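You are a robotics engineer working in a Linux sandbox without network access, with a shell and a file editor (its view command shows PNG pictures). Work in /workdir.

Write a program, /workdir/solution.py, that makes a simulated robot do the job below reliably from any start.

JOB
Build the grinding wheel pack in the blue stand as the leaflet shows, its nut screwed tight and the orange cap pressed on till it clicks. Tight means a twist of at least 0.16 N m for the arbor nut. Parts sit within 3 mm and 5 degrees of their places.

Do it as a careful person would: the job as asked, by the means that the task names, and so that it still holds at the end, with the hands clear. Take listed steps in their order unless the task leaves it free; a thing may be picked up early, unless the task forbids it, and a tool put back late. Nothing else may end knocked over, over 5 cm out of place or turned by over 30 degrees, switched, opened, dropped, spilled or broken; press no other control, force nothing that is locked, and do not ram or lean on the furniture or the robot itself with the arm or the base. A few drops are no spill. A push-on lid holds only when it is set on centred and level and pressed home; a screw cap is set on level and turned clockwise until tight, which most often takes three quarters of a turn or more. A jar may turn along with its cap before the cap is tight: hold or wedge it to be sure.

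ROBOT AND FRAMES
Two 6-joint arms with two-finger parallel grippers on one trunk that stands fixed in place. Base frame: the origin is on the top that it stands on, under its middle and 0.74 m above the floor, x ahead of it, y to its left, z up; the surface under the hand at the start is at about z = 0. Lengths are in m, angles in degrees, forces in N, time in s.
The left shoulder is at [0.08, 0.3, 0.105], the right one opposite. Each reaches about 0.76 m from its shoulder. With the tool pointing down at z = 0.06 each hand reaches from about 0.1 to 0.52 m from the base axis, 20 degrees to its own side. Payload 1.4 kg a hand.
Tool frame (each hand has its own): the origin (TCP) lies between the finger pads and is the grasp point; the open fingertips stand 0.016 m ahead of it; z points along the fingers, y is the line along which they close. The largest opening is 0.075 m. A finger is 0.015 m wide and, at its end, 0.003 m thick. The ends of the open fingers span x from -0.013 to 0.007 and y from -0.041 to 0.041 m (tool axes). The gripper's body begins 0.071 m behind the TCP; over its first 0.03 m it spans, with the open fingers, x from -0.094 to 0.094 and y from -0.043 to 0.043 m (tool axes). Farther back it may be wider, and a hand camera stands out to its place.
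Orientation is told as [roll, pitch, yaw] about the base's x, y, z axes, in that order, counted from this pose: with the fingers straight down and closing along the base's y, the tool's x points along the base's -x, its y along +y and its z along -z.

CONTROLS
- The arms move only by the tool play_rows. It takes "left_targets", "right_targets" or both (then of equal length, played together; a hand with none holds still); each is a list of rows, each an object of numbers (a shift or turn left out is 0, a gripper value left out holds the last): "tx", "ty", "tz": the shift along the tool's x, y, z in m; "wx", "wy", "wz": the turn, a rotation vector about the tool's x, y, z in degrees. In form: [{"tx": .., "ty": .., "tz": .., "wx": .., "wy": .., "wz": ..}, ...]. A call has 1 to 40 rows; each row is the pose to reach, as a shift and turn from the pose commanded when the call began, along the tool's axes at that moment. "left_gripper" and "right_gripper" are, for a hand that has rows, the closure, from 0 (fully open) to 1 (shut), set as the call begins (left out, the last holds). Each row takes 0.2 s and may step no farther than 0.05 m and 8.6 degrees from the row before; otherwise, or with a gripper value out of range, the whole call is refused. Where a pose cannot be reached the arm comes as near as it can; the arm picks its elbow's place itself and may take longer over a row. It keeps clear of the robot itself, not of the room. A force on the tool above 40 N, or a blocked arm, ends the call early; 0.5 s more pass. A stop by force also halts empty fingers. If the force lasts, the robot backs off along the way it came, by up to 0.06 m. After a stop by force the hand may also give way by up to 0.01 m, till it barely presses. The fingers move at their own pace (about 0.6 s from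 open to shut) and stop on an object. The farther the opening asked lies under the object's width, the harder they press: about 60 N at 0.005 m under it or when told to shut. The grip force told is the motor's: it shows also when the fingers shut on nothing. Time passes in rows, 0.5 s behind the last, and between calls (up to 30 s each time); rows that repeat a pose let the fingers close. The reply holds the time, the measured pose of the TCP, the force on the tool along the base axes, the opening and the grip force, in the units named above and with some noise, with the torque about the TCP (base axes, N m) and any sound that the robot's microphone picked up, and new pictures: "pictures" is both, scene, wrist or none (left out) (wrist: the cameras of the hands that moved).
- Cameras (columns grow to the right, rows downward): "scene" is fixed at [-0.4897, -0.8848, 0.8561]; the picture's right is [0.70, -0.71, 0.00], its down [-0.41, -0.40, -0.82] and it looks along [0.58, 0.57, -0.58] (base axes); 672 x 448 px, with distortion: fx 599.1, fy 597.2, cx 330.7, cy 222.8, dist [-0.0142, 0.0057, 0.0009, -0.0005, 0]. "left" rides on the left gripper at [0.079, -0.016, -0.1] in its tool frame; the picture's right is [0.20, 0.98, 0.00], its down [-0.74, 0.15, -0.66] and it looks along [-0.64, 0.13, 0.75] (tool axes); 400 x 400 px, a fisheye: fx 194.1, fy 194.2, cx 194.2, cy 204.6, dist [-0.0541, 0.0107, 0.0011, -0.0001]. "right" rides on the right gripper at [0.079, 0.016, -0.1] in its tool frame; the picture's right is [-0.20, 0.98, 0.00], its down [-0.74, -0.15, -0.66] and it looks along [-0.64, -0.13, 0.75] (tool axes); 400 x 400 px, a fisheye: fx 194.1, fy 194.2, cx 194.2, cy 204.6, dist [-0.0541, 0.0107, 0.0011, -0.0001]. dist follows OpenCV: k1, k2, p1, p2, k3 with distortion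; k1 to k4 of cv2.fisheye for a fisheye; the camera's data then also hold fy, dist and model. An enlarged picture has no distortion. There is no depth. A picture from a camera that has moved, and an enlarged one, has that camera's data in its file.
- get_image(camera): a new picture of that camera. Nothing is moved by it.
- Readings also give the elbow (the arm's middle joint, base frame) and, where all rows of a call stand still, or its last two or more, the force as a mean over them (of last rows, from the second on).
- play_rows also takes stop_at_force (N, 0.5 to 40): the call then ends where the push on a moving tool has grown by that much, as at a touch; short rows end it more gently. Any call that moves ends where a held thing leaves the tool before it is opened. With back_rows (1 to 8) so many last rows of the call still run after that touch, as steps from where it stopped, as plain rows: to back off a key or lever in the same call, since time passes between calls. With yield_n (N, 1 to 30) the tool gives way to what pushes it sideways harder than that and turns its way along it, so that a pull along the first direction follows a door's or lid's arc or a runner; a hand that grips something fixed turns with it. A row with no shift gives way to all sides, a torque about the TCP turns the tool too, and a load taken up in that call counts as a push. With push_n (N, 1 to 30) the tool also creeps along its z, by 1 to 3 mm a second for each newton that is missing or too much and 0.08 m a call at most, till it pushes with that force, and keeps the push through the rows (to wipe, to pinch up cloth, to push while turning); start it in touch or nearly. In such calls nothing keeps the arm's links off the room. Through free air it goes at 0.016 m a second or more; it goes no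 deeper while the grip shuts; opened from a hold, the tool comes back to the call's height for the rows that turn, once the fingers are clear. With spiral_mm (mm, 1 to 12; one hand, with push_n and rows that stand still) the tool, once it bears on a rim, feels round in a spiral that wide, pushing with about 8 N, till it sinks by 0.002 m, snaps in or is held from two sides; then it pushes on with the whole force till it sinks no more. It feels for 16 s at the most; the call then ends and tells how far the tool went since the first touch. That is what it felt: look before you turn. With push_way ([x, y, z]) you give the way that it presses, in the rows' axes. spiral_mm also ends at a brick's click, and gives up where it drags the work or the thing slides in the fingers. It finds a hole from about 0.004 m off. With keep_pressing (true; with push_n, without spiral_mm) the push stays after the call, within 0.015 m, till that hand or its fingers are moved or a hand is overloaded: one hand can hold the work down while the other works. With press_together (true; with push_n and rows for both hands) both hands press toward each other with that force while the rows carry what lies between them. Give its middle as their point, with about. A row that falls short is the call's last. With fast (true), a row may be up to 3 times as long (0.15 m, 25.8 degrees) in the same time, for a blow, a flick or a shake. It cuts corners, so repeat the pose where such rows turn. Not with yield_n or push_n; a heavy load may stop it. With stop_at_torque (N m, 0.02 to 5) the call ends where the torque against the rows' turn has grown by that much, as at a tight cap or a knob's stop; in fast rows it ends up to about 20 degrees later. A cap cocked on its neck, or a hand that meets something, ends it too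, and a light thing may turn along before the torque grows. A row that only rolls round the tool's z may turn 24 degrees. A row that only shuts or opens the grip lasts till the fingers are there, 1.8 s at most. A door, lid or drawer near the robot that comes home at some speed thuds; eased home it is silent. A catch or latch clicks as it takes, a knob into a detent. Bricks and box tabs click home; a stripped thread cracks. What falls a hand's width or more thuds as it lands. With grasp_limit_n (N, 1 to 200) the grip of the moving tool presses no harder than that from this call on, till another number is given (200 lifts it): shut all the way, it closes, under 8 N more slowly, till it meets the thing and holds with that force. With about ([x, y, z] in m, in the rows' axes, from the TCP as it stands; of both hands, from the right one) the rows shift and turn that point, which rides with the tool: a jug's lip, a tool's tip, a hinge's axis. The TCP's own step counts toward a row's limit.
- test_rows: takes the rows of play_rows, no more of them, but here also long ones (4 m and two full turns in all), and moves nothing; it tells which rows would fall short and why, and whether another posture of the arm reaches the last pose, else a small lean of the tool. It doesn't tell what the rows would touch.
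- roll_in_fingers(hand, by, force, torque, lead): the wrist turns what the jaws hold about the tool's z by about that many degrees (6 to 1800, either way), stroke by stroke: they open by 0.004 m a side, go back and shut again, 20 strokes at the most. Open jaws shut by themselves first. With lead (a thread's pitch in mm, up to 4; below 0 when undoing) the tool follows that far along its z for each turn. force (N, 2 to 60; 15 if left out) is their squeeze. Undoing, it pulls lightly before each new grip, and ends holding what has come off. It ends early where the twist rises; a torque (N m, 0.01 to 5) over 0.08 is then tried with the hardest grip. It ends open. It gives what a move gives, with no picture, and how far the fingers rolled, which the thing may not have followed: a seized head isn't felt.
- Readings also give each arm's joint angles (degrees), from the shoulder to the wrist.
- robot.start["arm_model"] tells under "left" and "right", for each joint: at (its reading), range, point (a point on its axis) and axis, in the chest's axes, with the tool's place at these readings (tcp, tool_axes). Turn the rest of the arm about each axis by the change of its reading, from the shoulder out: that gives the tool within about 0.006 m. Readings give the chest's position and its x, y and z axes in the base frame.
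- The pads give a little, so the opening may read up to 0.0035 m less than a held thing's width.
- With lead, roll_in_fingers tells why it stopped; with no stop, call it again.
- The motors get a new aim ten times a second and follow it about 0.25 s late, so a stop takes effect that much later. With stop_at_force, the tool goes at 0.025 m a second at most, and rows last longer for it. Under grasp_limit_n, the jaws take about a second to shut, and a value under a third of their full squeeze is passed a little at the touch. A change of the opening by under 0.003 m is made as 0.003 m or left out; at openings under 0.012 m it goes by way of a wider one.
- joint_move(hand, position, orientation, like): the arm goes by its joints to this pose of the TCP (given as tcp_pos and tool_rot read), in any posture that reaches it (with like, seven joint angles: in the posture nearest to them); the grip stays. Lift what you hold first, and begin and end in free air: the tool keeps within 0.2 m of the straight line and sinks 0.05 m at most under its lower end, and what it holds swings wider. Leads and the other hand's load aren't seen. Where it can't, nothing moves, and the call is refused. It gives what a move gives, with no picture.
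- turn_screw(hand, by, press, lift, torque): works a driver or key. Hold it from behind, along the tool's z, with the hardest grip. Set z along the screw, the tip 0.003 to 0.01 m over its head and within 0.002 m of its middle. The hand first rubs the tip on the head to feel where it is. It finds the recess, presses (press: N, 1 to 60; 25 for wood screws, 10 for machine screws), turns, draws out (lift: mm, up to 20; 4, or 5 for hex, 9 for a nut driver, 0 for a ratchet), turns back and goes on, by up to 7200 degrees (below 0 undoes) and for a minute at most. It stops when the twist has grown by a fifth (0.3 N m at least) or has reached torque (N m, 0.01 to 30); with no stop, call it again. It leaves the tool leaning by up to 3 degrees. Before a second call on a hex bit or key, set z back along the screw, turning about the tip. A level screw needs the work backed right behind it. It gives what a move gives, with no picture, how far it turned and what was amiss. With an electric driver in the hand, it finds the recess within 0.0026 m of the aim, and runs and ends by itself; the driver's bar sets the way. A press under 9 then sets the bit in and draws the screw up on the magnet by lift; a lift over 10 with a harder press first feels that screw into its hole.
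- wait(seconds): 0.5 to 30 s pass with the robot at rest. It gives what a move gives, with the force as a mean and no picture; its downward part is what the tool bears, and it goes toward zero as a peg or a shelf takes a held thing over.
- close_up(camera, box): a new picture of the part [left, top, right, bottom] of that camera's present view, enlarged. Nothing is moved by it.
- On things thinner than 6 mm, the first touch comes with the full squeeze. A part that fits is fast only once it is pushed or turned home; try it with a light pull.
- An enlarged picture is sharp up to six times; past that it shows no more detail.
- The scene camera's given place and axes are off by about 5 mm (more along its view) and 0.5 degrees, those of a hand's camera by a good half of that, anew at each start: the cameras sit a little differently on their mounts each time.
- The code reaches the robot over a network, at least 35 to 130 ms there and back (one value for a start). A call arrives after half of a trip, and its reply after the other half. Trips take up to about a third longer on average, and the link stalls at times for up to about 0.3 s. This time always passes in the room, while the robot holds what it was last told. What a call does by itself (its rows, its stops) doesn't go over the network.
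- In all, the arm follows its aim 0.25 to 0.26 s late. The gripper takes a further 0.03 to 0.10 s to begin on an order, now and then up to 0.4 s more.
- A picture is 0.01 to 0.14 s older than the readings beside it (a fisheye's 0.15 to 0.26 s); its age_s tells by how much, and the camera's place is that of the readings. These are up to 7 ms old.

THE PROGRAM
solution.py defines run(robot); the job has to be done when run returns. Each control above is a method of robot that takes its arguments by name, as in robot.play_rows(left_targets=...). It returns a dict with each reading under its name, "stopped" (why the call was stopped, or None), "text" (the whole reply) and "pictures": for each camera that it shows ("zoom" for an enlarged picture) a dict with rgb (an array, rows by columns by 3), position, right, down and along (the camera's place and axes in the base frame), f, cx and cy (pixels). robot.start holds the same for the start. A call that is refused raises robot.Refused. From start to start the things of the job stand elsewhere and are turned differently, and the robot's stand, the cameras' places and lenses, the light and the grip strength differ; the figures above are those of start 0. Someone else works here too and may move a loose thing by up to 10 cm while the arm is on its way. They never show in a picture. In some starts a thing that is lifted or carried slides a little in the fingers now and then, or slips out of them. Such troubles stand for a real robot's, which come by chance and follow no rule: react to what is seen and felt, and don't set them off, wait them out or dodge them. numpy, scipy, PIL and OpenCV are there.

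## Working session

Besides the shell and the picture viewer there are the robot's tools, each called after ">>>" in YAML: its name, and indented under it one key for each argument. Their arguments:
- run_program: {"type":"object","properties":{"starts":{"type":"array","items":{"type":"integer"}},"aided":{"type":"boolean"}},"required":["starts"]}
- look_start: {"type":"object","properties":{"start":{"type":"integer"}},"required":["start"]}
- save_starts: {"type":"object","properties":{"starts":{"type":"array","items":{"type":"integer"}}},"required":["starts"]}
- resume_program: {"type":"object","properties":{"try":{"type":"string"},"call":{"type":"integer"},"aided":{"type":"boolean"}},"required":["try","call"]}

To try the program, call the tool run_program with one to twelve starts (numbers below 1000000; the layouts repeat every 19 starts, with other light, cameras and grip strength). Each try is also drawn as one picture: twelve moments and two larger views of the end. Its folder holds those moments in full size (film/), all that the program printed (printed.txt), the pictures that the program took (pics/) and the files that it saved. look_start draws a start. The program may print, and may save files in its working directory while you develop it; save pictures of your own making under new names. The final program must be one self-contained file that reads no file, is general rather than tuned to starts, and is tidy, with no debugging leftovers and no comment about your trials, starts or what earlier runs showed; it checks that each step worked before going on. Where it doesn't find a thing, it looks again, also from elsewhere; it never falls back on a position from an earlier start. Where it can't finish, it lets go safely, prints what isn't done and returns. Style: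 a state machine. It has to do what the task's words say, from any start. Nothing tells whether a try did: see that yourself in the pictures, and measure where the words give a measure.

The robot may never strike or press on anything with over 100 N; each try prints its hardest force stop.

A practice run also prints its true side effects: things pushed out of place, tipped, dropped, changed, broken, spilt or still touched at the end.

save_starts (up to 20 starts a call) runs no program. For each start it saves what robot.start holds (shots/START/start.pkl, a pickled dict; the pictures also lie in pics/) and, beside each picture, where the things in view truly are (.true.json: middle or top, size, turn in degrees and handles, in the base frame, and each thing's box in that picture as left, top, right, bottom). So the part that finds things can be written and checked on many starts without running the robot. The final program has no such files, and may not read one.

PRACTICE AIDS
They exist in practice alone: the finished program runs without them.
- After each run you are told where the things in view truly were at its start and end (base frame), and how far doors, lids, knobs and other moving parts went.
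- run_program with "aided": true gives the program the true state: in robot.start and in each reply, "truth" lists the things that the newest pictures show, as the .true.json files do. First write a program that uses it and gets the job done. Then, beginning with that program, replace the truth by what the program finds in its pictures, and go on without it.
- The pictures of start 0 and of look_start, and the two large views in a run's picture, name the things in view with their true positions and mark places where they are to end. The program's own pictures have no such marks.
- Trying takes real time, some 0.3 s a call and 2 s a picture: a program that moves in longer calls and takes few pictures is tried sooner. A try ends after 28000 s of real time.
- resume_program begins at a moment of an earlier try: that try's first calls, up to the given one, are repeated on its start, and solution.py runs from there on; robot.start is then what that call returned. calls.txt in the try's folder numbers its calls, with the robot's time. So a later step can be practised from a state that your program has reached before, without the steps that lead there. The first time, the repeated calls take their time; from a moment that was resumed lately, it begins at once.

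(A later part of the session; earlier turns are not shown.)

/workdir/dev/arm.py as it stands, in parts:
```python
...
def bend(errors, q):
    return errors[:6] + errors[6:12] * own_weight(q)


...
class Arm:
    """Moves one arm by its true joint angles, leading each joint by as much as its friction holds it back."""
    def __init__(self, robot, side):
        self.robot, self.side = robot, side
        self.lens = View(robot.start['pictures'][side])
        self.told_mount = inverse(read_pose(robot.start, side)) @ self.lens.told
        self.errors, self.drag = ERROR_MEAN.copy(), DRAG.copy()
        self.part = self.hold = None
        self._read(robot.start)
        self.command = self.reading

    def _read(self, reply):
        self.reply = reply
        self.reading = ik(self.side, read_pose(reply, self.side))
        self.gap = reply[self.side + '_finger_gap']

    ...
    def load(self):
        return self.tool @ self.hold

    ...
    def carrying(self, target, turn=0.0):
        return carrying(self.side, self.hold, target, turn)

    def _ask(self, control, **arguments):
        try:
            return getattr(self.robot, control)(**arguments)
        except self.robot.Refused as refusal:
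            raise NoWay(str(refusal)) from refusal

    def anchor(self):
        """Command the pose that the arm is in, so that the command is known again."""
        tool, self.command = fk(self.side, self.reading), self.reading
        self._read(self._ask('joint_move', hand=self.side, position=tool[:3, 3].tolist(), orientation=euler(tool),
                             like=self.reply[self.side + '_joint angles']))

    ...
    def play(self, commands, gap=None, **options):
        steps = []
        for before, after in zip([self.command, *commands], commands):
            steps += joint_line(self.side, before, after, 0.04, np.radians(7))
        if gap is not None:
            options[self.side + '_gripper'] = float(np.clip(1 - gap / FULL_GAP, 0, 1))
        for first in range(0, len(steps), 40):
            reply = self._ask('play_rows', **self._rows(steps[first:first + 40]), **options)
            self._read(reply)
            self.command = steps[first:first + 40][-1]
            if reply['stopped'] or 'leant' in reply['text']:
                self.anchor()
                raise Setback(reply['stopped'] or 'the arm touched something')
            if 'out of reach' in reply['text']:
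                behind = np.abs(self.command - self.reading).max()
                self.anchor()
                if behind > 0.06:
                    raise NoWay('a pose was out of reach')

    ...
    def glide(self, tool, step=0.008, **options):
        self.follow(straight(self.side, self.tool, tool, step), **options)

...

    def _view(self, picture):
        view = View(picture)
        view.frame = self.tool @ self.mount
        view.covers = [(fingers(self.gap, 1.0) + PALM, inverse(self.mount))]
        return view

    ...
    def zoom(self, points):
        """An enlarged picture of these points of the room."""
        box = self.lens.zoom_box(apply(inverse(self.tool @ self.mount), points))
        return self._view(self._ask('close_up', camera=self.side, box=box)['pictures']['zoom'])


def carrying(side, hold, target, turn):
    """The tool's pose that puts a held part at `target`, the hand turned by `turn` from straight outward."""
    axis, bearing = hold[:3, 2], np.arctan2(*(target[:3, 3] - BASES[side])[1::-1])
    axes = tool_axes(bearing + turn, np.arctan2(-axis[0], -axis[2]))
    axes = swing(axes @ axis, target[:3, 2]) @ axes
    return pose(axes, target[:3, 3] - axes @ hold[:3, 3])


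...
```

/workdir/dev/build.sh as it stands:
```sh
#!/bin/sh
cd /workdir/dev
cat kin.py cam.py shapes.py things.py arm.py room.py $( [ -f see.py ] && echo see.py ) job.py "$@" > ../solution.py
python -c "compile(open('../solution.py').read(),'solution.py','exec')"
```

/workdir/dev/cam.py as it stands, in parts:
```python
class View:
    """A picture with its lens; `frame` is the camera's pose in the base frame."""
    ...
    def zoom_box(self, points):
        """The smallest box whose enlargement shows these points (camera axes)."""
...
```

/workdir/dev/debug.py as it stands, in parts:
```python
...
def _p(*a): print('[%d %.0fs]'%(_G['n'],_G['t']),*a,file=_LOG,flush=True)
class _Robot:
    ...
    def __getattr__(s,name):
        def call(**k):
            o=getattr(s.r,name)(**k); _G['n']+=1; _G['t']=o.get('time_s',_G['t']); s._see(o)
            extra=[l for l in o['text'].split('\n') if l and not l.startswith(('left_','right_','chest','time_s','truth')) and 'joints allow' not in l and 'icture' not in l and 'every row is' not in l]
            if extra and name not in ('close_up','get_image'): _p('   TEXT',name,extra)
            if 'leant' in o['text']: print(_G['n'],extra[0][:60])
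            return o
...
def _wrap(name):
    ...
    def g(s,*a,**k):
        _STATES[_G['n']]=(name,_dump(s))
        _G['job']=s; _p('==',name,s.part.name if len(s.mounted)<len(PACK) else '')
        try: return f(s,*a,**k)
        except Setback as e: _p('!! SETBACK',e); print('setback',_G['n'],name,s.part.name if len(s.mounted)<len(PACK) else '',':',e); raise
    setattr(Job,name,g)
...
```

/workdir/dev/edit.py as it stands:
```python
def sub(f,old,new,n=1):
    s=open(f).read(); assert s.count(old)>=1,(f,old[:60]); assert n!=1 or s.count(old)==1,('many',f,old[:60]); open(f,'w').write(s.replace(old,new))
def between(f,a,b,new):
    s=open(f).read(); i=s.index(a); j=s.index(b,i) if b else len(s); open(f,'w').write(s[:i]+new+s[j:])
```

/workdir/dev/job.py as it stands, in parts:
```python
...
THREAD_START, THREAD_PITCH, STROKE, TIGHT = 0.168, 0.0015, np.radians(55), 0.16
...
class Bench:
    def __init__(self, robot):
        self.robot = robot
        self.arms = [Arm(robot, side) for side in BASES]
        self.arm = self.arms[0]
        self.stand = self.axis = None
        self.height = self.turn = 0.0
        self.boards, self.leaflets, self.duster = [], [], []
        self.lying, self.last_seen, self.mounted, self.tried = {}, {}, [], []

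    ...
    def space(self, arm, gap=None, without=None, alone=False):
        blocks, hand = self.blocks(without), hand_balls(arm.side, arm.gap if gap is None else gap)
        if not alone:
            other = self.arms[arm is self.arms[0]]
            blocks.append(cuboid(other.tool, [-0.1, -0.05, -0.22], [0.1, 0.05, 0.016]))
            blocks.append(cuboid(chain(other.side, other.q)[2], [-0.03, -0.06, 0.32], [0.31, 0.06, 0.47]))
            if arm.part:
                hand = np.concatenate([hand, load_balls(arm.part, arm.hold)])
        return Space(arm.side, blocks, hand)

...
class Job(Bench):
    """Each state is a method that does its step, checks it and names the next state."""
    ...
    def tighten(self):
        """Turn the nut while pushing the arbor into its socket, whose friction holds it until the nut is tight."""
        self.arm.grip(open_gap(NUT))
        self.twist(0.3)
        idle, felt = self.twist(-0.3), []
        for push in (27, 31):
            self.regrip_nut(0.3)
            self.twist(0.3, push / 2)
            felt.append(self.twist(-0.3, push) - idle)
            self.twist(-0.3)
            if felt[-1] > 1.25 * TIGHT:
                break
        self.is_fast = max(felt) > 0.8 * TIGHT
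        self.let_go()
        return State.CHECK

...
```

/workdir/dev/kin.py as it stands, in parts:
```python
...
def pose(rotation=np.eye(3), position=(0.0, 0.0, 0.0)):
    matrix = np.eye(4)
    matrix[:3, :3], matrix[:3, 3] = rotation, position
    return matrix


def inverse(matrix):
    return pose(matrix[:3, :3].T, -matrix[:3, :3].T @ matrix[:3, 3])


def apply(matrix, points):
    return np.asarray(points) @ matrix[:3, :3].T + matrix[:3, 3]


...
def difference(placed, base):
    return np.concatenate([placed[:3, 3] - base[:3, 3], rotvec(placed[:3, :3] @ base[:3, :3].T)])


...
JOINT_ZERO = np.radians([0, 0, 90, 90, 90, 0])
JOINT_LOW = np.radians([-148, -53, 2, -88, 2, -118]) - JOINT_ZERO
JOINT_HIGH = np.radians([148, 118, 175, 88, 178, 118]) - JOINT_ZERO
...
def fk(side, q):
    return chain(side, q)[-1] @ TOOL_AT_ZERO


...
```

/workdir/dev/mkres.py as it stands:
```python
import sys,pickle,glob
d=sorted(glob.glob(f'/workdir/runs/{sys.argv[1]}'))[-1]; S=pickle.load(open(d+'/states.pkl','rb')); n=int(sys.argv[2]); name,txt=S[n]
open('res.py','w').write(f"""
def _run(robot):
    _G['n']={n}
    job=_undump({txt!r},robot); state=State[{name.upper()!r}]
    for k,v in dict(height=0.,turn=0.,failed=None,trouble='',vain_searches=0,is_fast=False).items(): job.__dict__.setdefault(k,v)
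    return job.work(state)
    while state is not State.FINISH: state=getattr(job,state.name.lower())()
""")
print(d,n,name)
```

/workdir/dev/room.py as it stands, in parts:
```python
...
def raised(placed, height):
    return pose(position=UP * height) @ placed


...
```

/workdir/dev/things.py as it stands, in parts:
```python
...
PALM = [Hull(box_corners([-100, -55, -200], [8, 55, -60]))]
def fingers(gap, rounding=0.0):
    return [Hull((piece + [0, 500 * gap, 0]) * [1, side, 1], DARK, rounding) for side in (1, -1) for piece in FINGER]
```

View /tmp/a.png

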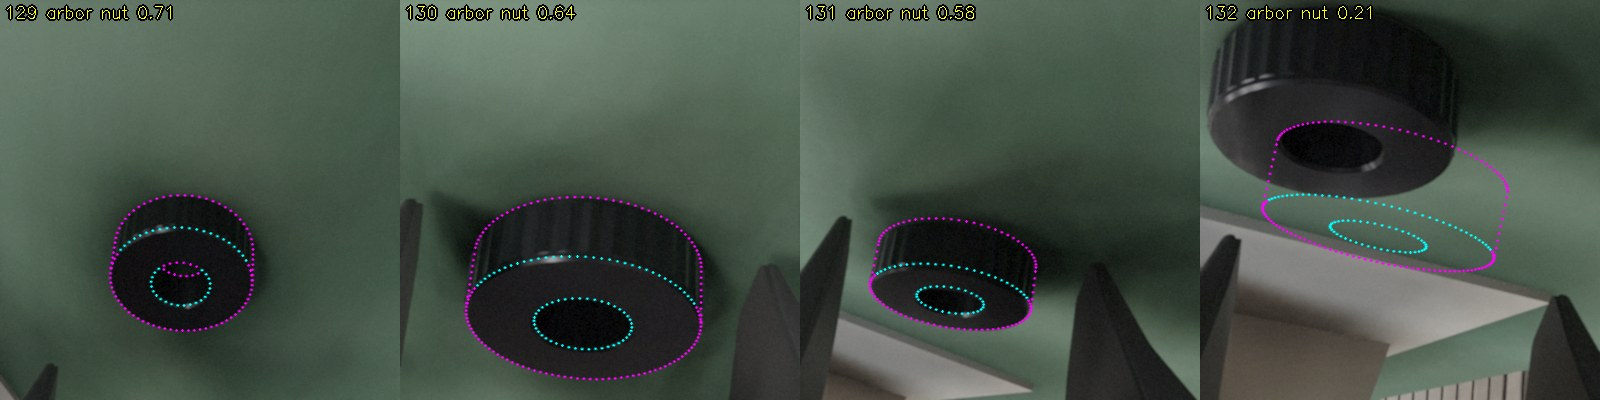

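```bash
cd /workdir; awk '/^\[31[5-9]|^\[3[234]/' runs/034_start11/log.txt | grep -v "colour\|note"| cut -c1-170 | head -42
```

```text
[32 64s]     move r 6 miss [ 1.7  0.2 -0.5  0.1  0.1  0.3] lead [ 0.7 -1.1  0.9  1.4  1.1  1.3] F [ 4.  -0.9  2.7] T [0.11, -0.07, 0.06] z 199.5
[33 64s]   fit#12 stand m 0.92 at [ 304.3 -183.6   -0.2] tilt 0.3 moved [ 0.1 -0.8 -0.2  0.  -0.3  0.1] 
[34 67s]     move r 6 miss [-1.7 -0.7  0.8  0.3  0.4 -0. ] lead [ 1.  -0.6  1.2 -1.7  1.5  1. ] F [ 2.2 -2.   3.7] T [0.02, 0.09, 0.08] z 220.8
[315 527s]     move r 15 miss [-3.7 -1.4  2.3 -1.   0.6 -2.2] lead [-0.8 -0.7 -1.2  1.2 -1.1 -0.8] F [ 1.2  0.1 -3.1] T [-0.14, 0.0, -0.12] z 252.3
[316 529s]     grip (np.float64(0.054),) gap 54.1 0.0
[318 534s]     move l 15 miss [ 6.1 -4.5 10.  -0.7 -1.9 -0.1] lead [-0.3  1.3  0.6 -1.6  1.2  1. ] F [-3.7  2.4  1.5] T [0.06, 0.09, 0.07] z 65.4
[319 534s]   fit#129 arbor nut m 0.71 at [583.1 117.7  -1. ] tilt 0.4 moved [10.5 -4.4 -1.9  0.1 -0.3  0.8] | vs truth [ 20.1 -13.3  -1. ] tilt 0
[319 534s]   grasp left turn 0 lean 24 lift 0.0 0.0
[321 535s]     move l 1 miss [-0.2  0.6 -0.5 -0.1  0.2  0.1] lead [ 0.3  1.3 -0.6  1.1 -0.7  1. ] F [-10.1   3.3  -2.1] T [-0.1, -0.08, 0.03] z 53.0
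[322 538s]     move l 4 miss [-5.2  0.4  5.  -0.   0.3 -0.2] lead [-0.4 -0.1 -1.1 -1.7 -0.8  0.9] F [-7.   3.1 -1.8] T [-0.08, 0.16, 0.02] z 28.5
[323 538s]   fit#130 arbor nut m 0.64 at [591.8 114.9   6.7] tilt 1.6 moved [ 8.7 -2.8  7.7 -0.8 -1.9 -0.5] | vs truth [ 28.6 -16.    6.7] tilt 0
[324 539s]     move l 2 miss [ 1.9 -1.4  2.5 -0.3 -0.8 -0. ] lead [ 0.7  1.7 -1.6 -0.9 -0.8  0.6] F [-5.1  1.2 -0.1] T [-0.06, 0.09, 0.05] z 29.6
[325 541s]     move l 1 miss [ 2.7  0.4  2.7 -0.2 -0.5  0.1] lead [ 0.6  1.6 -0.8  1.1 -0.6  0.9] F [-11.2   3.   -2.1] T [-0.08, -0.12, 0.08] z 29.8
[326 542s]     move l 1 miss [ 1.4 -0.3  3.1 -0.1 -0.4  0. ] lead [-0.4  0.1  0.9  0.2 -0.5  0.8] F [-6.5  2.6 -1.1] T [-0.08, -0.11, 0.02] z 30.2
[327 543s]     move l 1 miss [ 0.1 -0.1  1.1 -0.1 -0.3  0. ] lead [-0.4  1.5  0.2  0.1 -0.3  0.7] F [-3.1  1.3  1.1] T [-0.05, 0.02, 0.04] z 28.2
[328 545s]     move l 1 miss [ 0.3 -0.6  0.7 -0.1 -0.1 -0. ] lead [-0.2  1.6 -0.7  1.3  0.   0.8] F [-7.3  3.2 -0.3] T [-0.05, -0.07, 0.04] z 27.7
[329 546s]     grip (0.0,) gap 0.0 32.8
[329 546s] !! SETBACK the fingers missed the arbor nut
[329 546s] == recover arbor nut
[330 549s]     grip (np.float64(0.054),) gap 53.9 0.0
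[331 550s]     move l 3 miss [  1.4  -0.5 -10.    0.4   1.1   0. ] lead [-0.2 -2.2  4.1 -1.3  0.2  0.5] F [ 7.3 -1.6  0.9] T [-0.03, -0.01, 0.01] z 47.9
[331 550s] == pick arbor nut
[331 550s]   grasp left turn -40 lean 36 lift 0.0 0.0
[333 554s]     move l 9 miss [ -9.1   3.  -25.7   0.8   3.2   0.1] lead [ 0.5 -2.1 -2.2 -1.2  1.2  0.9] F [-0.3  0.2 -3.6] T [0.12, 0.1, 0.09] z 34.9
[334 554s]   fit#131 arbor nut m 0.58 at [589.  102.4  14.8] tilt 3.9 moved [ -2.8 -12.5   8.1  -1.8  -1.5  -3.5] | vs truth [ 32.7 -13.3  14.8] tilt 0
[334 554s]   grasp left turn -50 lean 36 lift 0.0 0.0
[336 556s]     move l 3 miss [-0.3  0.2  0.2  0.   0.2 -0. ] lead [ 0.5  1.1 -0.3  0.7  1.1  0.9] F [-11.9   0.6  -2.9] T [0.05, -0.06, 0.04] z 68.6
[337 558s]     move l 4 miss [ 1.4 -0.9  4.5 -0.3 -0.8 -0.2] lead [-0.4  1.7  0.3 -1.   0.1 -0.6] F [ 1.6 -0.1  3.4] T [0.04, 0.08, -0.01] z 43.0
[338 558s]   fit#132 arbor nut m 0.21 at [586.5 103.4  10.2] tilt 9.7 moved [-2.5  1.  -4.5 11.7 -0.4 -1.4] | vs truth [ 30.1 -13.5  10.1] tilt 0
[338 558s] !! SETBACK the arbor nut is not where it was expected
[338 558s] == recover arbor nut
[339 560s]     move l 3 miss [ -0.9   0.4 -11.5   0.3   1.1  -0.1] lead [-0.4  0.5 -1.2  1.3  0.  -0.6] F [-8.6  2.4 -3.1] T [0.0, -0.13, -0.05] z 61.5
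[339 560s] == pick arbor nut
[339 560s] == search arbor nut
[340 563s]     move l 10 miss [ 3.4 -1.8  0.7 -0.4 -0.2 -0.5] lead [-0.7 -1.7  1.2  1.2 -1.2 -1.1] F [ 5.3 -3.1  4.2] T [-0.1, -0.05, -0.09] z 200.7
[342 563s]   fit#133 arbor nut m 0.75 at [570.  106.3   1.7] tilt 0.4 moved [18.   0.3 -2.3 -0.1  0.4  0.2] | vs truth [14.  -9.7  1.7] tilt 0
[342 563s] == pick arbor nut
[342 563s]   grasp left turn -50 lean 36 lift 0.0 0.0
[343 566s]     grip (np.float64(0.054),) gap 53.9 0.1
[345 569s]     move l 9 miss [-2.1  1.4 -2.1  0.5  0.8  0.4] lead [ 0.6  1.3 -0.6 -1.9  1.6  1.3] F [-11.3   1.4  -1.9] T [0.13, 0.13, 0.08] z 53.6
[346 569s]   fit#134 arbor nut m 0.63 at [576.1 104.9  -1.4] tilt 0.9 moved [ 6.1 -1.4 -3.1 -0.4  0.4  1.6] | vs truth [ 20.2 -11.1  -1.4] tilt 0
[346 569s]   grasp left turn -50 lean 36 lift 0.0 0.0
```

```bash
cd /workdir; cat > solution.py <<'E'
def run(robot):
    o=robot.start
    for k in range(4):
        print(o['time_s'],o['left_tcp_pos'],o['left_tool_rot'],o['left_joint angles'],o['left_ft_force'],o['chest position'],o['chest axes'][2])
        o=robot.wait(seconds=0.5)
E
python - <<'E'
import json,glob
for f in sorted(glob.glob('/workdir/runs/034_start11/pics/3[5-9]*zoom.json')):
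    j=json.load(open(f)); print(f[-14:],j['position'],j.get('age_s'))
E
sed -n 331,336p runs/034_start11/calls.txt
```

```text
/354_zoom.json [0.1843, -0.2296, 0.2644] 0.219
/355_zoom.json [0.1842, -0.2296, 0.2644] 0.199
/360_zoom.json [0.452, 0.152, 0.1262] 0.215
/364_zoom.json [0.4532, 0.1521, 0.0944] 0.222
/376_zoom.json [0.4889, 0.2317, 0.0755] 0.211
/380_zoom.json [0.5136, 0.2308, 0.0686] 0.211
/384_zoom.json [0.2589, 0.1424, 0.2581] 0.217
/389_zoom.json [0.4957, 0.2353, 0.0923] 0.213
/393_zoom.json [0.5051, 0.2334, 0.0646] 0.217
/399_zoom.json [0.5051, 0.2352, 0.0764] 0.218
331 550.4 s play_rows
332 550.8 s test_rows
333 553.8 s play_rows
334 553.9 s close_up
335 554.3 s test_rows
336 556.0 s play_rows
```

>>> resume_program:
  try: "034_start11"
  call: 333

```text
start 11: the program ran to its end; ended at 558 s after 4 calls; force stops 0; side effects: none; picture: runs/035_start11/film.png
truly, at the start (base frame, m): arbor stand middle [0.293, -0.179, 0.023], turned -90.0 degrees; grinding arbor middle [0.354, -0.494, 0.087], turned -94.0 degrees; red spacer middle [0.177, -0.373, 0.005], turned 158.0 degrees; gold flat wheel middle [0.373, -0.042, 0.013], turned 7.0 degrees; blue spacer middle [0.165, -0.439, 0.008], turned -37.0 degrees; green bevel wheel middle [0.363, 0.155, 0.014], turned -90.0 degrees; red spacer middle [0.288, -0.648, 0.005], turned 27.0 degrees; purple cup wheel middle [0.111, -0.097, 0.009], turned 176.0 degrees; yellow spacer middle [0.391, -0.295, 0.019], turned -69.0 degrees; brass washer middle [0.094, 0.098, 0.004], turned -94.0 degrees; arbor nut middle [0.563, 0.131, 0.006], turned -109.0 degrees; duster middle [0.286, 0.342, 0.023], its own corners [[0.331, 0.38, 0.001], [0.387, 0.284, 0.002], [0.283, 0.356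, 0.058], [0.262, 0.445, 0.001]], 23% lying open; spacer board middle [0.317, -0.406, 0.015], turned -94.0 degrees; leaflet middle [0.573, -0.162, 0.133], turned -87.0 degrees; wheel board middle [0.32, 0.07, 0.007], turned -90.0 degrees
truly, at the end (base frame, m): arbor stand middle [0.293, -0.179, 0.023], turned -90.0 degrees; grinding arbor middle [0.293, -0.178, 0.103], turned -34.0 degrees; gold flat wheel middle [0.293, -0.178, 0.08], turned -9.0 degrees; green bevel wheel middle [0.293, -0.178, 0.106], turned -119.0 degrees; arbor nut middle [0.556, 0.116, 0.006], turned -116.0 degrees; wheel board middle [0.32, 0.07, 0.007], turned -90.0 degrees; spacer board middle [0.317, -0.406, 0.015], turned -94.0 degrees; leaflet middle [0.573, -0.162, 0.133], turned -87.0 degrees; duster middle [0.286, 0.342, 0.023], its own corners [[0.331, 0.38, 0.001], [0.387, 0.284, 0.002], [0.283, 0.356, 0.058], [0.262, 0.445, 0.001]], 23% lying open
553.8 [0.5635, 0.1382, 0.0299] [-5.4, -31.5, -54.8] [13.0, 50.0, 0.0, 56.3, 52.7, 65.4, -38.7] [-0.2, -0.6, -3.5] [0.0001, 0.0001, 0.1049] [0.0, 0.0, 1.0]
554.8 [0.5666, 0.1376, 0.0333] [-4.8, -32.1, -55.2] [13.0, 50.0, 0.0, 55.7, 52.5, 65.4, -38.7] [0.8, -1.1, -3.1] [0.0001, 0.0001, 0.1049] [0.0, 0.0, 1.0]
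555.9 [0.5668, 0.1376, 0.0337] [-4.7, -32.1, -55.2] [13.0, 50.0, 0.0, 55.7, 52.5, 65.3, -38.8] [0.6, -1.2, -2.3] [0.0001, 0.0001, 0.1049] [0.0, 0.0, 1.0]
557.0 [0.5668, 0.1375, 0.034] [-4.7, -32.2, -55.2] [13.0, 50.0, 0.0, 55.7, 52.5, 65.3, -38.8] [-0.3, -0.5, -2.1] [0.0001, 0.0001, 0.1049] [0.0, 0.0, 1.0]
```

```bash
cd /workdir/dev; python mkres.py 034_start11 331; cat >> res.py <<'E'
def _work(s,state):
    arm=s.arm
    def show(tag): print(tag,arm.reply['time_s'],'cmd',np.degrees(arm.command),'read',np.degrees(arm.reading),arm.reply['left_joint angles'],arm.reply['left_tcp_pos'])
    def waits():
        for k in range(2): arm._read(arm.robot.wait(seconds=.5)); show(' w')
    show('start'); print(np.degrees(bend(arm.errors,arm.q)),np.degrees(arm.drag)); waits()
    _pl=Arm.play
    def pl(a,c,*x,**k): print(np.degrees(np.array(c))[:,1:4].T); _pl(a,c,*x,**k)
    Arm.play=pl
    for dz in (.03,-.025):
        arm.glide(raised(arm.tool,dz)); show('glide'); waits()
Job.work=_work
E
./build.sh debug.py res.py
```

```text
/workdir/runs/034_start11 331 pick
```

>>> resume_program:
  try: "034_start11"
  call: 331

```text
start 11: the program ran to its end; ended at 553 s after 2 calls; force stops 0; side effects: none; picture: runs/036_start11/film.png
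truly, at the start (base frame, m): arbor stand middle [0.293, -0.179, 0.023], turned -90.0 degrees; grinding arbor middle [0.354, -0.494, 0.087], turned -94.0 degrees; red spacer middle [0.177, -0.373, 0.005], turned 158.0 degrees; gold flat wheel middle [0.373, -0.042, 0.013], turned 7.0 degrees; blue spacer middle [0.165, -0.439, 0.008], turned -37.0 degrees; green bevel wheel middle [0.363, 0.155, 0.014], turned -90.0 degrees; red spacer middle [0.288, -0.648, 0.005], turned 27.0 degrees; purple cup wheel middle [0.111, -0.097, 0.009], turned 176.0 degrees; yellow spacer middle [0.391, -0.295, 0.019], turned -69.0 degrees; brass washer middle [0.094, 0.098, 0.004], turned -94.0 degrees; arbor nut middle [0.563, 0.131, 0.006], turned -109.0 degrees; duster middle [0.286, 0.342, 0.023], its own corners [[0.331, 0.38, 0.001], [0.387, 0.284, 0.002], [0.283, 0.356, 0.058], [0.262, 0.445, 0.001]], 23% lying open; spacer board middle [0.317, -0.406, 0.015], turned -94.0 degrees; leaflet middle [0.573, -0.162, 0.133], turned -87.0 degrees; wheel board middle [0.32, 0.07, 0.007], turned -90.0 degrees
truly, at the end (base frame, m): arbor stand middle [0.293, -0.179, 0.023], turned -90.0 degrees; grinding arbor middle [0.293, -0.178, 0.103], turned -34.0 degrees; gold flat wheel middle [0.293, -0.178, 0.08], turned -9.0 degrees; green bevel wheel middle [0.293, -0.178, 0.106], turned -119.0 degrees; arbor nut middle [0.56, 0.116, 0.006], turned -112.0 degrees; wheel board middle [0.32, 0.07, 0.007], turned -90.0 degrees; spacer board middle [0.317, -0.406, 0.015], turned -94.0 degrees; leaflet middle [0.573, -0.162, 0.133], turned -87.0 degrees; duster middle [0.286, 0.342, 0.023], its own corners [[0.331, 0.38, 0.001], [0.387, 0.284, 0.002], [0.283, 0.356, 0.058], [0.262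, 0.445, 0.001]], 23% lying open
start 550.4 cmd [-18.4  61.3 -59.7 -20.9  -0.1   0.7] read [-18.2  63.4 -63.7 -19.7  -0.3   0.2] [18.2, 63.6, 0.0, 26.0, 70.5, 90.4, -0.2] [0.5747, 0.1323, 0.0431]
[-1.1  0.3 -0.6 -4.4  0.3  0.1] [[-0.4 -0.4 -0.7 -1.7 -0.7 -0.4]
 [ 0.6  0.5  0.5  1.1  1.2  0.9]]
 w 551.5 cmd [-18.4  61.3 -59.7 -20.9  -0.1   0.7] read [-18.1  63.5 -63.3 -19.6  -0.3   0.2] [18.2, 63.6, 0.0, 26.5, 70.5, 90.4, -0.2] [0.5733, 0.1329, 0.0406]
 w 552.6 cmd [-18.4  61.3 -59.7 -20.9  -0.1   0.7] read [-18.2  63.8 -64.  -19.2  -0.3   0.2] [18.2, 63.6, 0.0, 26.5, 70.5, 90.4, -0.2] [0.5732, 0.1329, 0.0406]
calls 333 cpu 0
```

```bash
cd /workdir/dev; python - <<'E'
from edit import *
sub('kin.py',"JOINT_LOW = np.radians([-148, -53, 2,","# The elbow's range stops short of the stretched arm, where the joints answer too keenly to the tool's pose.\nJOINT_LOW = np.radians([-148, -53, 38,")
sub('arm.py',"        self.part = self.hold = None\n","        self.part = self.hold = self.other = None\n")
sub('arm.py','''            if reply['stopped'] or 'leant' in reply['text']:
                self.anchor()
''','''            if reply['stopped'] or 'leant' in reply['text']:
                self.other._read(reply)
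                self.other.anchor()
                self.anchor()
''')
between('arm.py','    def _view(','def carrying(side','''    def _view(self, control, name, **arguments):
        """A picture, taken once the hand has come to rest."""
        for _ in range(4):
            view = View(self._ask(control, camera=self.side, **arguments)['pictures'][name])
            if np.linalg.norm(difference(view.told, fk(self.side, self.reading) @ self.told_mount)[:3]) < 0.0007:
                break
            self._read(self._ask('wait', seconds=0.5))
        view.frame = self.tool @ self.mount
        view.covers = [(fingers(self.gap, 1.0) + PALM, inverse(self.mount))]
        return view

    def picture(self):
        return self._view('get_image', self.side)

    def zoom(self, points):
        """An enlarged picture of these points of the room."""
        return self._view('close_up', 'zoom', box=self.lens.zoom_box(apply(inverse(self.tool @ self.mount), points)))


''')
sub('job.py',"        self.arm = self.arms[0]\n","        self.arm = self.arms[0]\n        self.arms[1].other, self.arms[0].other = self.arms\n")
sub('job.py',"other = self.arms[arm is self.arms[0]]","other = arm.other")
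sub('job.py','''            if felt[-1] > 1.25 * TIGHT:
                break
''','')
sub('debug.py',"            if 'leant' in o['text']","            if name=='wait': _p('   WAIT')\n            if 'leant' in o['text']")
sub('debug.py',"':',e); raise","':',str(e)[-75:][:50] if 'stopped' in str(e) else e); raise")
E
./build.sh debug.py
```

```text
(no output)
```

>>> run_program:
  starts: [12,13,14,17,22,24,28,30]
  aided: true

```text
start 12: the program ran to its end; ended at 1152 s after 721 calls; force stops 0; side effects: none; picture: runs/037_start12/film.png
truly, at the start (base frame, m): arbor stand middle [0.295, 0.012, 0.023], turned -88.0 degrees; grinding arbor middle [0.363, -0.295, 0.087], turned -90.0 degrees; red spacer middle [0.479, -0.233, 0.005], turned -108.0 degrees; gold flat wheel middle [0.114, 0.152, 0.005], turned 170.0 degrees; blue spacer middle [0.244, -0.353, 0.012], turned 24.0 degrees; green bevel wheel middle [0.368, 0.338, 0.014], turned -90.0 degrees; red spacer middle [0.411, -0.405, 0.005], turned 126.0 degrees; purple cup wheel middle [0.38, 0.183, 0.017], turned 2.0 degrees; yellow spacer middle [0.223, -0.168, 0.016], turned 96.0 degrees; brass washer middle [0.495, 0.406, 0.004], turned 43.0 degrees; arbor nut middle [0.292, 0.193, 0.014], turned -32.0 degrees; thread cap middle [0.422, -0.145, 0.008], turned -118.0 degrees; wheel board middle [0.326, 0.253, 0.007], turned -90.0 degrees; spacer board middle [0.32, -0.21, 0.015], turned -90.0 degrees; duster middle [0.286, 0.542, 0.023], its own corners [[0.331, 0.58, 0.001], [0.387, 0.484, 0.002], [0.283, 0.556, 0.058], [0.262, 0.645, 0.001]], 23% lying open; leaflet middle [0.583, 0.022, 0.133], turned -95.0 degrees
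truly, at the end (base frame, m): arbor stand middle [0.295, 0.012, 0.023], turned -88.0 degrees; grinding arbor middle [0.296, 0.012, 0.103], turned 164.0 degrees; gold flat wheel middle [0.296, 0.012, 0.08], turned -25.0 degrees; green bevel wheel middle [0.296, 0.011, 0.106], turned 56.0 degrees; purple cup wheel middle [0.296, 0.011, 0.131], turned 175.0 degrees; yellow spacer middle [0.296, 0.011, 0.139], turned -38.0 degrees; brass washer middle [0.296, 0.012, 0.154], turned -168.0 degrees; arbor nut middle [0.296, 0.012, 0.165], turned -149.0 degrees; thread cap middle [0.296, 0.012, 0.181], turned -25.0 degrees; duster middle [0.286, 0.542, 0.023], its own corners [[0.331, 0.58, 0.001], [0.387, 0.484, 0.002], [0.283, 0.556, 0.058], [0.262, 0.645, 0.001]], 23% lying open; wheel board middle [0.326, 0.253, 0.007], turned -90.0 degrees; spacer board middle [0.32, -0.21, 0.015], turned -90.0 degrees
The wheel pack is built.
calls 721 cpu 59

start 13: the program ran to its end; ended at 1243 s after 882 calls; force stops 0; side effects: none; picture: runs/037_start13/film.png
truly, at the start (base frame, m): arbor stand middle [0.318, -0.088, 0.023], turned -88.0 degrees; grinding arbor middle [0.363, -0.395, 0.087], turned -90.0 degrees; gold flat wheel middle [0.072, 0.078, 0.005], turned 6.0 degrees; blue spacer middle [0.154, -0.114, 0.008], turned 140.0 degrees; green bevel wheel middle [0.38, 0.244, 0.014], turned -90.0 degrees; red spacer middle [0.235, -0.401, 0.013], turned -26.0 degrees; purple cup wheel middle [0.155, 0.063, 0.009], turned 97.0 degrees; yellow spacer middle [0.235, -0.343, 0.019], turned -81.0 degrees; brass washer middle [0.163, 0.22, 0.004], turned 143.0 degrees; arbor nut middle [0.36, 0.069, 0.014], turned 62.0 degrees; thread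 cap middle [0.309, -0.271, 0.016], turned 153.0 degrees; spacer board middle [0.32, -0.31, 0.015], turned -90.0 degrees; wheel board middle [0.338, 0.159, 0.007], turned -90.0 degrees; duster middle [0.286, 0.442, 0.023], its own corners [[0.331, 0.48, 0.001], [0.387, 0.384, 0.002], [0.283, 0.456, 0.058], [0.262, 0.545, 0.001]], 23% lying open; leaflet middle [0.584, -0.06, 0.133], turned -91.0 degrees
truly, at the end (base frame, m): arbor stand middle [0.318, -0.088, 0.023], turned -88.0 degrees; grinding arbor middle [0.318, -0.088, 0.103], turned 117.0 degrees; gold flat wheel middle [0.318, -0.088, 0.08], turned -143.0 degrees; green bevel wheel middle [0.318, -0.088, 0.106], turned 16.0 degrees; purple cup wheel middle [0.318, -0.088, 0.131], turned -101.0 degrees; yellow spacer middle [0.318, -0.088, 0.139], turned 154.0 degrees; brass washer middle [0.318, -0.088, 0.154], turned -168.0 degrees; arbor nut middle [0.318, -0.088, 0.165], turned -110.0 degrees; thread cap middle [0.318, -0.088, 0.181], turned -175.0 degrees; duster middle [0.286, 0.442, 0.023], its own corners [[0.331, 0.48, 0.001], [0.387, 0.384, 0.002], [0.283, 0.456, 0.058], [0.262, 0.545, 0.001]], 23% lying open; spacer board middle [0.32, -0.31, 0.015], turned -90.0 degrees; wheel board middle [0.338, 0.159, 0.007], turned -90.0 degrees
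setback 602 pick brass washer : ): the held thing left the tool; the commanded pos
The wheel pack is built.
calls 882 cpu 55

start 14: the program ran to its end; ended at 1255 s after 934 calls; force stops 0; side effects: none; picture: runs/037_start14/film.png
truly, at the start (base frame, m): arbor stand middle [0.221, -0.13, 0.023], turned -97.0 degrees; grinding arbor middle [0.313, -0.445, 0.087], turned -90.0 degrees; red spacer middle [0.296, -0.585, 0.005], turned 154.0 degrees; gold flat wheel middle [0.185, 0.056, 0.013], turned -168.0 degrees; blue spacer middle [0.058, -0.464, 0.008], turned -158.0 degrees; green bevel wheel middle [0.306, 0.198, 0.014], turned -89.0 degrees; red spacer middle [0.346, -0.237, 0.013], turned -58.0 degrees; purple cup wheel middle [0.12, 0.162, 0.009], turned 142.0 degrees; yellow spacer middle [0.341, -0.089, 0.011], turned -76.0 degrees; brass washer middle [0.33, 0.071, 0.012], turned 165.0 degrees; arbor nut middle [0.221, 0.231, 0.014], turned 140.0 degrees; thread cap middle [0.198, -0.443, 0.016], turned -159.0 degrees; spacer board middle [0.27, -0.36, 0.015], turned -90.0 degrees; duster middle [0.236, 0.392, 0.023], its own corners [[0.281, 0.43, 0.001], [0.337, 0.334, 0.002], [0.233, 0.406, 0.058], [0.212, 0.495, 0.001]], 23% lying open; leaflet middle [0.507, -0.101, 0.133], turned -86.0 degrees; wheel board middle [0.264, 0.112, 0.007], turned -89.0 degrees
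truly, at the end (base frame, m): arbor stand middle [0.221, -0.13, 0.023], turned -97.0 degrees; grinding arbor middle [0.221, -0.13, 0.103], turned 136.0 degrees; gold flat wheel middle [0.222, -0.13, 0.08], turned -25.0 degrees; green bevel wheel middle [0.222, -0.13, 0.106], turned 13.0 degrees; purple cup wheel middle [0.222, -0.13, 0.131], turned -136.0 degrees; yellow spacer middle [0.222, -0.13, 0.139], turned 57.0 degrees; brass washer middle [0.222, -0.13, 0.154], turned -77.0 degrees; arbor nut middle [0.221, -0.13, 0.165], turned -45.0 degrees; thread cap middle [0.221, -0.13, 0.181], turned -42.0 degrees; duster middle [0.236, 0.392, 0.023], its own corners [[0.281, 0.43, 0.001], [0.337, 0.334, 0.002], [0.233, 0.406, 0.058], [0.212, 0.495, 0.001]], 23% lying open; spacer board middle [0.27, -0.36, 0.015], turned -90.0 degrees; wheel board middle [0.265, 0.112, 0.007], turned -89.0 degrees
The wheel pack is built.
calls 934 cpu 53

start 17: the program ran to its end; ended at 1405 s after 1116 calls; force stops 0; side effects: none; picture: runs/037_start17/film.png
truly, at the start (base frame, m): arbor stand middle [0.29, 0.03, 0.023], turned -90.0 degrees; grinding arbor middle [0.353, -0.309, 0.087], turned -86.0 degrees; red spacer middle [0.394, -0.006, 0.005], turned -88.0 degrees; gold flat wheel middle [0.112, 0.155, 0.005], turned 41.0 degrees; blue spacer middle [0.391, -0.212, 0.016], turned 2.0 degrees; green bevel wheel middle [0.362, 0.355, 0.014], turned -90.0 degrees; red spacer middle [0.365, -0.082, 0.01], turned -168.0 degrees; purple cup wheel middle [0.503, 0.334, 0.009], turned -67.0 degrees; yellow spacer middle [0.485, -0.339, 0.011], turned -109.0 degrees; brass washer middle [0.334, 0.141, 0.012], turned 72.0 degrees; arbor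 nut middle [0.275, 0.396, 0.014], turned 105.0 degrees; thread cap middle [0.321, -0.098, 0.016], turned -178.0 degrees; wheel board middle [0.32, 0.27, 0.007], turned -90.0 degrees; spacer board middle [0.304, -0.227, 0.015], turned -86.0 degrees; leaflet middle [0.535, 0.038, 0.133], turned -91.0 degrees; duster middle [0.286, 0.542, 0.023], its own corners [[0.331, 0.58, 0.001], [0.387, 0.484, 0.002], [0.283, 0.556, 0.058], [0.262, 0.645, 0.001]], 23% lying open
truly, at the end (base frame, m): arbor stand middle [0.29, 0.029, 0.023], turned -90.0 degrees; grinding arbor middle [0.29, 0.029, 0.103], turned 115.0 degrees; gold flat wheel middle [0.289, 0.029, 0.08], turned 145.0 degrees; green bevel wheel middle [0.289, 0.029, 0.106], turned -13.0 degrees; purple cup wheel middle [0.289, 0.029, 0.131], turned 74.0 degrees; yellow spacer middle [0.29, 0.029, 0.139], turned 89.0 degrees; brass washer middle [0.289, 0.029, 0.154], turned -165.0 degrees; arbor nut middle [0.29, 0.029, 0.165], turned -141.0 degrees; thread cap middle [0.29, 0.029, 0.181], turned -161.0 degrees; duster middle [0.286, 0.542, 0.023], its own corners [[0.331, 0.58, 0.001], [0.387, 0.484, 0.002], [0.283, 0.556, 0.058], [0.262, 0.645, 0.001]], 23% lying open; spacer board middle [0.304, -0.227, 0.015], turned -86.0 degrees; wheel board middle [0.32, 0.27, 0.007], turned -90.0 degrees
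The wheel pack is built.
calls 1116 cpu 56

start 22: the program ran to its end; ended at 1310 s after 940 calls; force stops 1, the hardest at 40 N; side effects: none; picture: runs/037_start22/film.png
truly, at the start (base frame, m): arbor stand middle [0.266, 0.132, 0.023], turned -90.0 degrees; grinding arbor middle [0.363, -0.195, 0.087], turned -90.0 degrees; red spacer middle [0.241, -0.14, 0.013], turned 16.0 degrees; gold flat wheel middle [0.254, 0.256, 0.013], turned 78.0 degrees; blue spacer middle [0.404, 0.06, 0.008], turned -7.0 degrees; green bevel wheel middle [0.363, 0.455, 0.014], turned -90.0 degrees; red spacer middle [0.415, -0.121, 0.01], turned 169.0 degrees; purple cup wheel middle [0.171, 0.345, 0.009], turned -14.0 degrees; yellow spacer middle [0.454, -0.186, 0.011], turned 42.0 degrees; brass washer middle [0.4, 0.379, 0.012], turned -17.0 degrees; arbor nut middle [0.457, 0.463, 0.006], turned 55.0 degrees; thread cap middle [0.071, -0.126, 0.008], turned 157.0 degrees; wheel board middle [0.32, 0.37, 0.007], turned -90.0 degrees; spacer board middle [0.32, -0.11, 0.015], turned -90.0 degrees; leaflet middle [0.578, 0.103, 0.133], turned -96.0 degrees; duster middle [0.286, 0.642, 0.023], its own corners [[0.331, 0.68, 0.001], [0.387, 0.584, 0.002], [0.283, 0.656, 0.058], [0.262, 0.745, 0.001]], 23% lying open
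truly, at the end (base frame, m): arbor stand middle [0.265, 0.133, 0.023], turned -90.0 degrees; grinding arbor middle [0.265, 0.133, 0.103], turned 113.0 degrees; gold flat wheel middle [0.265, 0.132, 0.08], turned 171.0 degrees; green bevel wheel middle [0.265, 0.132, 0.106], turned -6.0 degrees; purple cup wheel middle [0.265, 0.132, 0.131], turned 44.0 degrees; yellow spacer middle [0.265, 0.132, 0.139], turned -121.0 degrees; brass washer middle [0.265, 0.132, 0.154], turned 78.0 degrees; arbor nut middle [0.265, 0.133, 0.165], turned -161.0 degrees; thread cap middle [0.265, 0.133, 0.181], turned -121.0 degrees; wheel board middle [0.32, 0.37, 0.007], turned -90.0 degrees; duster middle [0.286, 0.642, 0.023], its own corners [[0.331, 0.68, 0.001], [0.387, 0.584, 0.002], [0.283, 0.656, 0.058], [0.262, 0.745, 0.001]], 23% lying open; spacer board middle [0.32, -0.11, 0.015], turned -90.0 degrees
setback 327 insert arbor : the arbor caught on the rim of the socket
setback 363 slide first red spacer : adings are from after the stop); the commanded pos
The wheel pack is built.
calls 940 cpu 56

start 24: the program ran to its end; ended at 1298 s after 960 calls; force stops 0; side effects: none; picture: runs/037_start24/film.png
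truly, at the start (base frame, m): arbor stand middle [0.29, 0.13, 0.023], turned -90.0 degrees; grinding arbor middle [0.363, -0.195, 0.087], turned -90.0 degrees; red spacer middle [0.251, -0.176, 0.013], turned 111.0 degrees; gold flat wheel middle [0.237, 0.328, 0.013], turned -71.0 degrees; blue spacer middle [0.367, 0.028, 0.013], turned 98.0 degrees; green bevel wheel middle [0.362, 0.455, 0.014], turned -90.0 degrees; red spacer middle [0.515, -0.13, 0.005], turned -150.0 degrees; purple cup wheel middle [0.372, 0.255, 0.017], turned -62.0 degrees; yellow spacer middle [0.07, -0.114, 0.011], turned -91.0 degrees; brass washer middle [0.346, 0.335, 0.012], turned 152.0 degrees; arbor nut middle [0.241, 0.463, 0.014], turned 104.0 degrees; thread cap middle [0.284, -0.248, 0.012], turned -76.0 degrees; wheel board middle [0.32, 0.37, 0.007], turned -90.0 degrees; leaflet middle [0.551, 0.145, 0.133], turned -88.0 degrees; spacer board middle [0.32, -0.11, 0.015], turned -90.0 degrees; duster middle [0.286, 0.642, 0.023], its own corners [[0.331, 0.68, 0.001], [0.387, 0.584, 0.002], [0.283, 0.656, 0.058], [0.262, 0.745, 0.001]], 23% lying open
truly, at the end (base frame, m): arbor stand middle [0.29, 0.13, 0.023], turned -90.0 degrees; grinding arbor middle [0.29, 0.13, 0.103], turned 101.0 degrees; gold flat wheel middle [0.29, 0.129, 0.08], turned 5.0 degrees; green bevel wheel middle [0.29, 0.129, 0.106], turned 4.0 degrees; purple cup wheel middle [0.29, 0.129, 0.131], turned 63.0 degrees; yellow spacer middle [0.29, 0.129, 0.139], turned -13.0 degrees; brass washer middle [0.29, 0.129, 0.154], turned -99.0 degrees; arbor nut middle [0.29, 0.13, 0.165], turned -127.0 degrees; thread cap middle [0.29, 0.13, 0.181], turned -42.0 degrees; duster middle [0.286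, 0.642, 0.023], its own corners [[0.331, 0.68, 0.001], [0.387, 0.584, 0.002], [0.283, 0.656, 0.058], [0.262, 0.745, 0.001]], 23% lying open; wheel board middle [0.32, 0.37, 0.007], turned -90.0 degrees; spacer board middle [0.32, -0.11, 0.015], turned -90.0 degrees
setback 239 insert arbor : the arbor caught on the rim of the socket
setback 263 insert arbor : the arbor caught on the rim of the socket
setback 282 insert arbor : the arbor caught on the rim of the socket
setback 322 pick first red spacer : the first red spacer is not where it was expected
The wheel pack is built.
calls 960 cpu 55

start 28: the program ran to its end; ended at 1095 s after 623 calls; force stops 0; side effects: none; picture: runs/037_start28/film.png
truly, at the start (base frame, m): arbor stand middle [0.282, -0.077, 0.023], turned -93.0 degrees; grinding arbor middle [0.366, -0.384, 0.087], turned -85.0 degrees; red spacer middle [0.237, -0.308, 0.013], turned 51.0 degrees; gold flat wheel middle [0.377, 0.117, 0.013], turned -180.0 degrees; blue spacer middle [0.337, -0.251, 0.016], turned -146.0 degrees; green bevel wheel middle [0.379, 0.245, 0.014], turned -95.0 degrees; red spacer middle [0.236, -0.381, 0.013], turned 136.0 degrees; purple cup wheel middle [0.283, 0.303, 0.015], turned 177.0 degrees; yellow spacer middle [0.154, -0.5, 0.011], turned -125.0 degrees; brass washer middle [0.396, -0.034, 0.004], turned -89.0 degrees; arbor nut middle [0.263, 0.031, 0.012], turned -92.0 degrees; thread cap middle [0.403, -0.202, 0.013], turned 46.0 degrees; spacer board middle [0.316, -0.303, 0.015], turned -85.0 degrees; wheel board middle [0.33, 0.164, 0.007], turned -95.0 degrees; duster middle [0.286, 0.442, 0.023], its own corners [[0.331, 0.48, 0.001], [0.387, 0.384, 0.002], [0.283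, 0.456, 0.058], [0.262, 0.545, 0.001]], 23% lying open; leaflet middle [0.572, -0.095, 0.133], turned -91.0 degrees
truly, at the end (base frame, m): arbor stand middle [0.282, -0.077, 0.023], turned -93.0 degrees; grinding arbor middle [0.282, -0.076, 0.103], turned 28.0 degrees; red spacer middle [0.283, -0.076, 0.117], turned 178.0 degrees; gold flat wheel middle [0.283, -0.076, 0.08], turned -149.0 degrees; blue spacer middle [0.283, -0.076, 0.093], turned -60.0 degrees; green bevel wheel middle [0.283, -0.076, 0.106], turned -95.0 degrees; purple cup wheel middle [0.283, -0.076, 0.131], turned 88.0 degrees; yellow spacer middle [0.282, -0.076, 0.139], turned 47.0 degrees; brass washer middle [0.282, -0.076, 0.154], turned -33.0 degrees; arbor nut middle [0.282, -0.076, 0.165], turned 21.0 degrees; thread cap middle [0.282, -0.076, 0.181], turned 82.0 degrees; duster middle [0.286, 0.442, 0.023], its own corners [[0.331, 0.48, 0.001], [0.387, 0.384, 0.002], [0.283, 0.456, 0.058], [0.262, 0.545, 0.001]], 23% lying open; spacer board middle [0.316, -0.303, 0.015], turned -85.0 degrees; wheel board middle [0.33, 0.164, 0.007], turned -94.0 degrees
setback 401 pick arbor nut : something holds the hand back
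setback 410 pick arbor nut : something holds the hand back
The wheel pack is built.
calls 623 cpu 58

start 30: the program ran to its end; ended at 1256 s after 769 calls; force stops 0; side effects: none; picture: runs/037_start30/film.png
truly, at the start (base frame, m): arbor stand middle [0.293, -0.179, 0.023], turned -90.0 degrees; grinding arbor middle [0.354, -0.494, 0.087], turned -94.0 degrees; red spacer middle [0.177, -0.373, 0.005], turned 158.0 degrees; gold flat wheel middle [0.373, -0.042, 0.013], turned 7.0 degrees; blue spacer middle [0.165, -0.439, 0.008], turned -37.0 degrees; green bevel wheel middle [0.363, 0.155, 0.014], turned -90.0 degrees; red spacer middle [0.288, -0.648, 0.005], turned 27.0 degrees; purple cup wheel middle [0.111, -0.097, 0.009], turned 176.0 degrees; yellow spacer middle [0.391, -0.295, 0.019], turned -69.0 degrees; brass washer middle [0.094, 0.098, 0.004], turned -94.0 degrees; arbor nut middle [0.563, 0.131, 0.006], turned -109.0 degrees; duster middle [0.286, 0.342, 0.023], its own corners [[0.331, 0.38, 0.001], [0.387, 0.284, 0.002], [0.283, 0.356, 0.058], [0.262, 0.445, 0.001]], 23% lying open; spacer board middle [0.317, -0.406, 0.015], turned -94.0 degrees; leaflet middle [0.573, -0.162, 0.133], turned -87.0 degrees; wheel board middle [0.32, 0.07, 0.007], turned -90.0 degrees
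truly, at the end (base frame, m): arbor stand middle [0.293, -0.179, 0.023], turned -90.0 degrees; grinding arbor middle [0.293, -0.179, 0.103], turned 120.0 degrees; red spacer middle [0.293, -0.179, 0.117], turned 78.0 degrees; gold flat wheel middle [0.293, -0.179, 0.08], turned 146.0 degrees; blue spacer middle [0.293, -0.179, 0.093], turned -136.0 degrees; green bevel wheel middle [0.293, -0.179, 0.106], turned 33.0 degrees; red spacer middle [0.293, -0.179, 0.07], turned -96.0 degrees; purple cup wheel middle [0.293, -0.179, 0.131], turned -37.0 degrees; yellow spacer middle [0.293, -0.179, 0.139], turned 110.0 degrees; brass washer middle [0.293, -0.179, 0.154], turned -8.0 degrees; arbor nut middle [0.293, -0.179, 0.165], turned -4.0 degrees; thread cap middle [0.293, -0.179, 0.181], turned -29.0 degrees; duster middle [0.286, 0.342, 0.023], its own corners [[0.331, 0.38, 0.001], [0.387, 0.284, 0.002], [0.283, 0.356, 0.058], [0.262, 0.445, 0.001]], 23% lying open; spacer board middle [0.317, -0.406, 0.015], turned -94.0 degrees; wheel board middle [0.32, 0.07, 0.007], turned -90.0 degrees
The wheel pack is built.
calls 769 cpu 63
```

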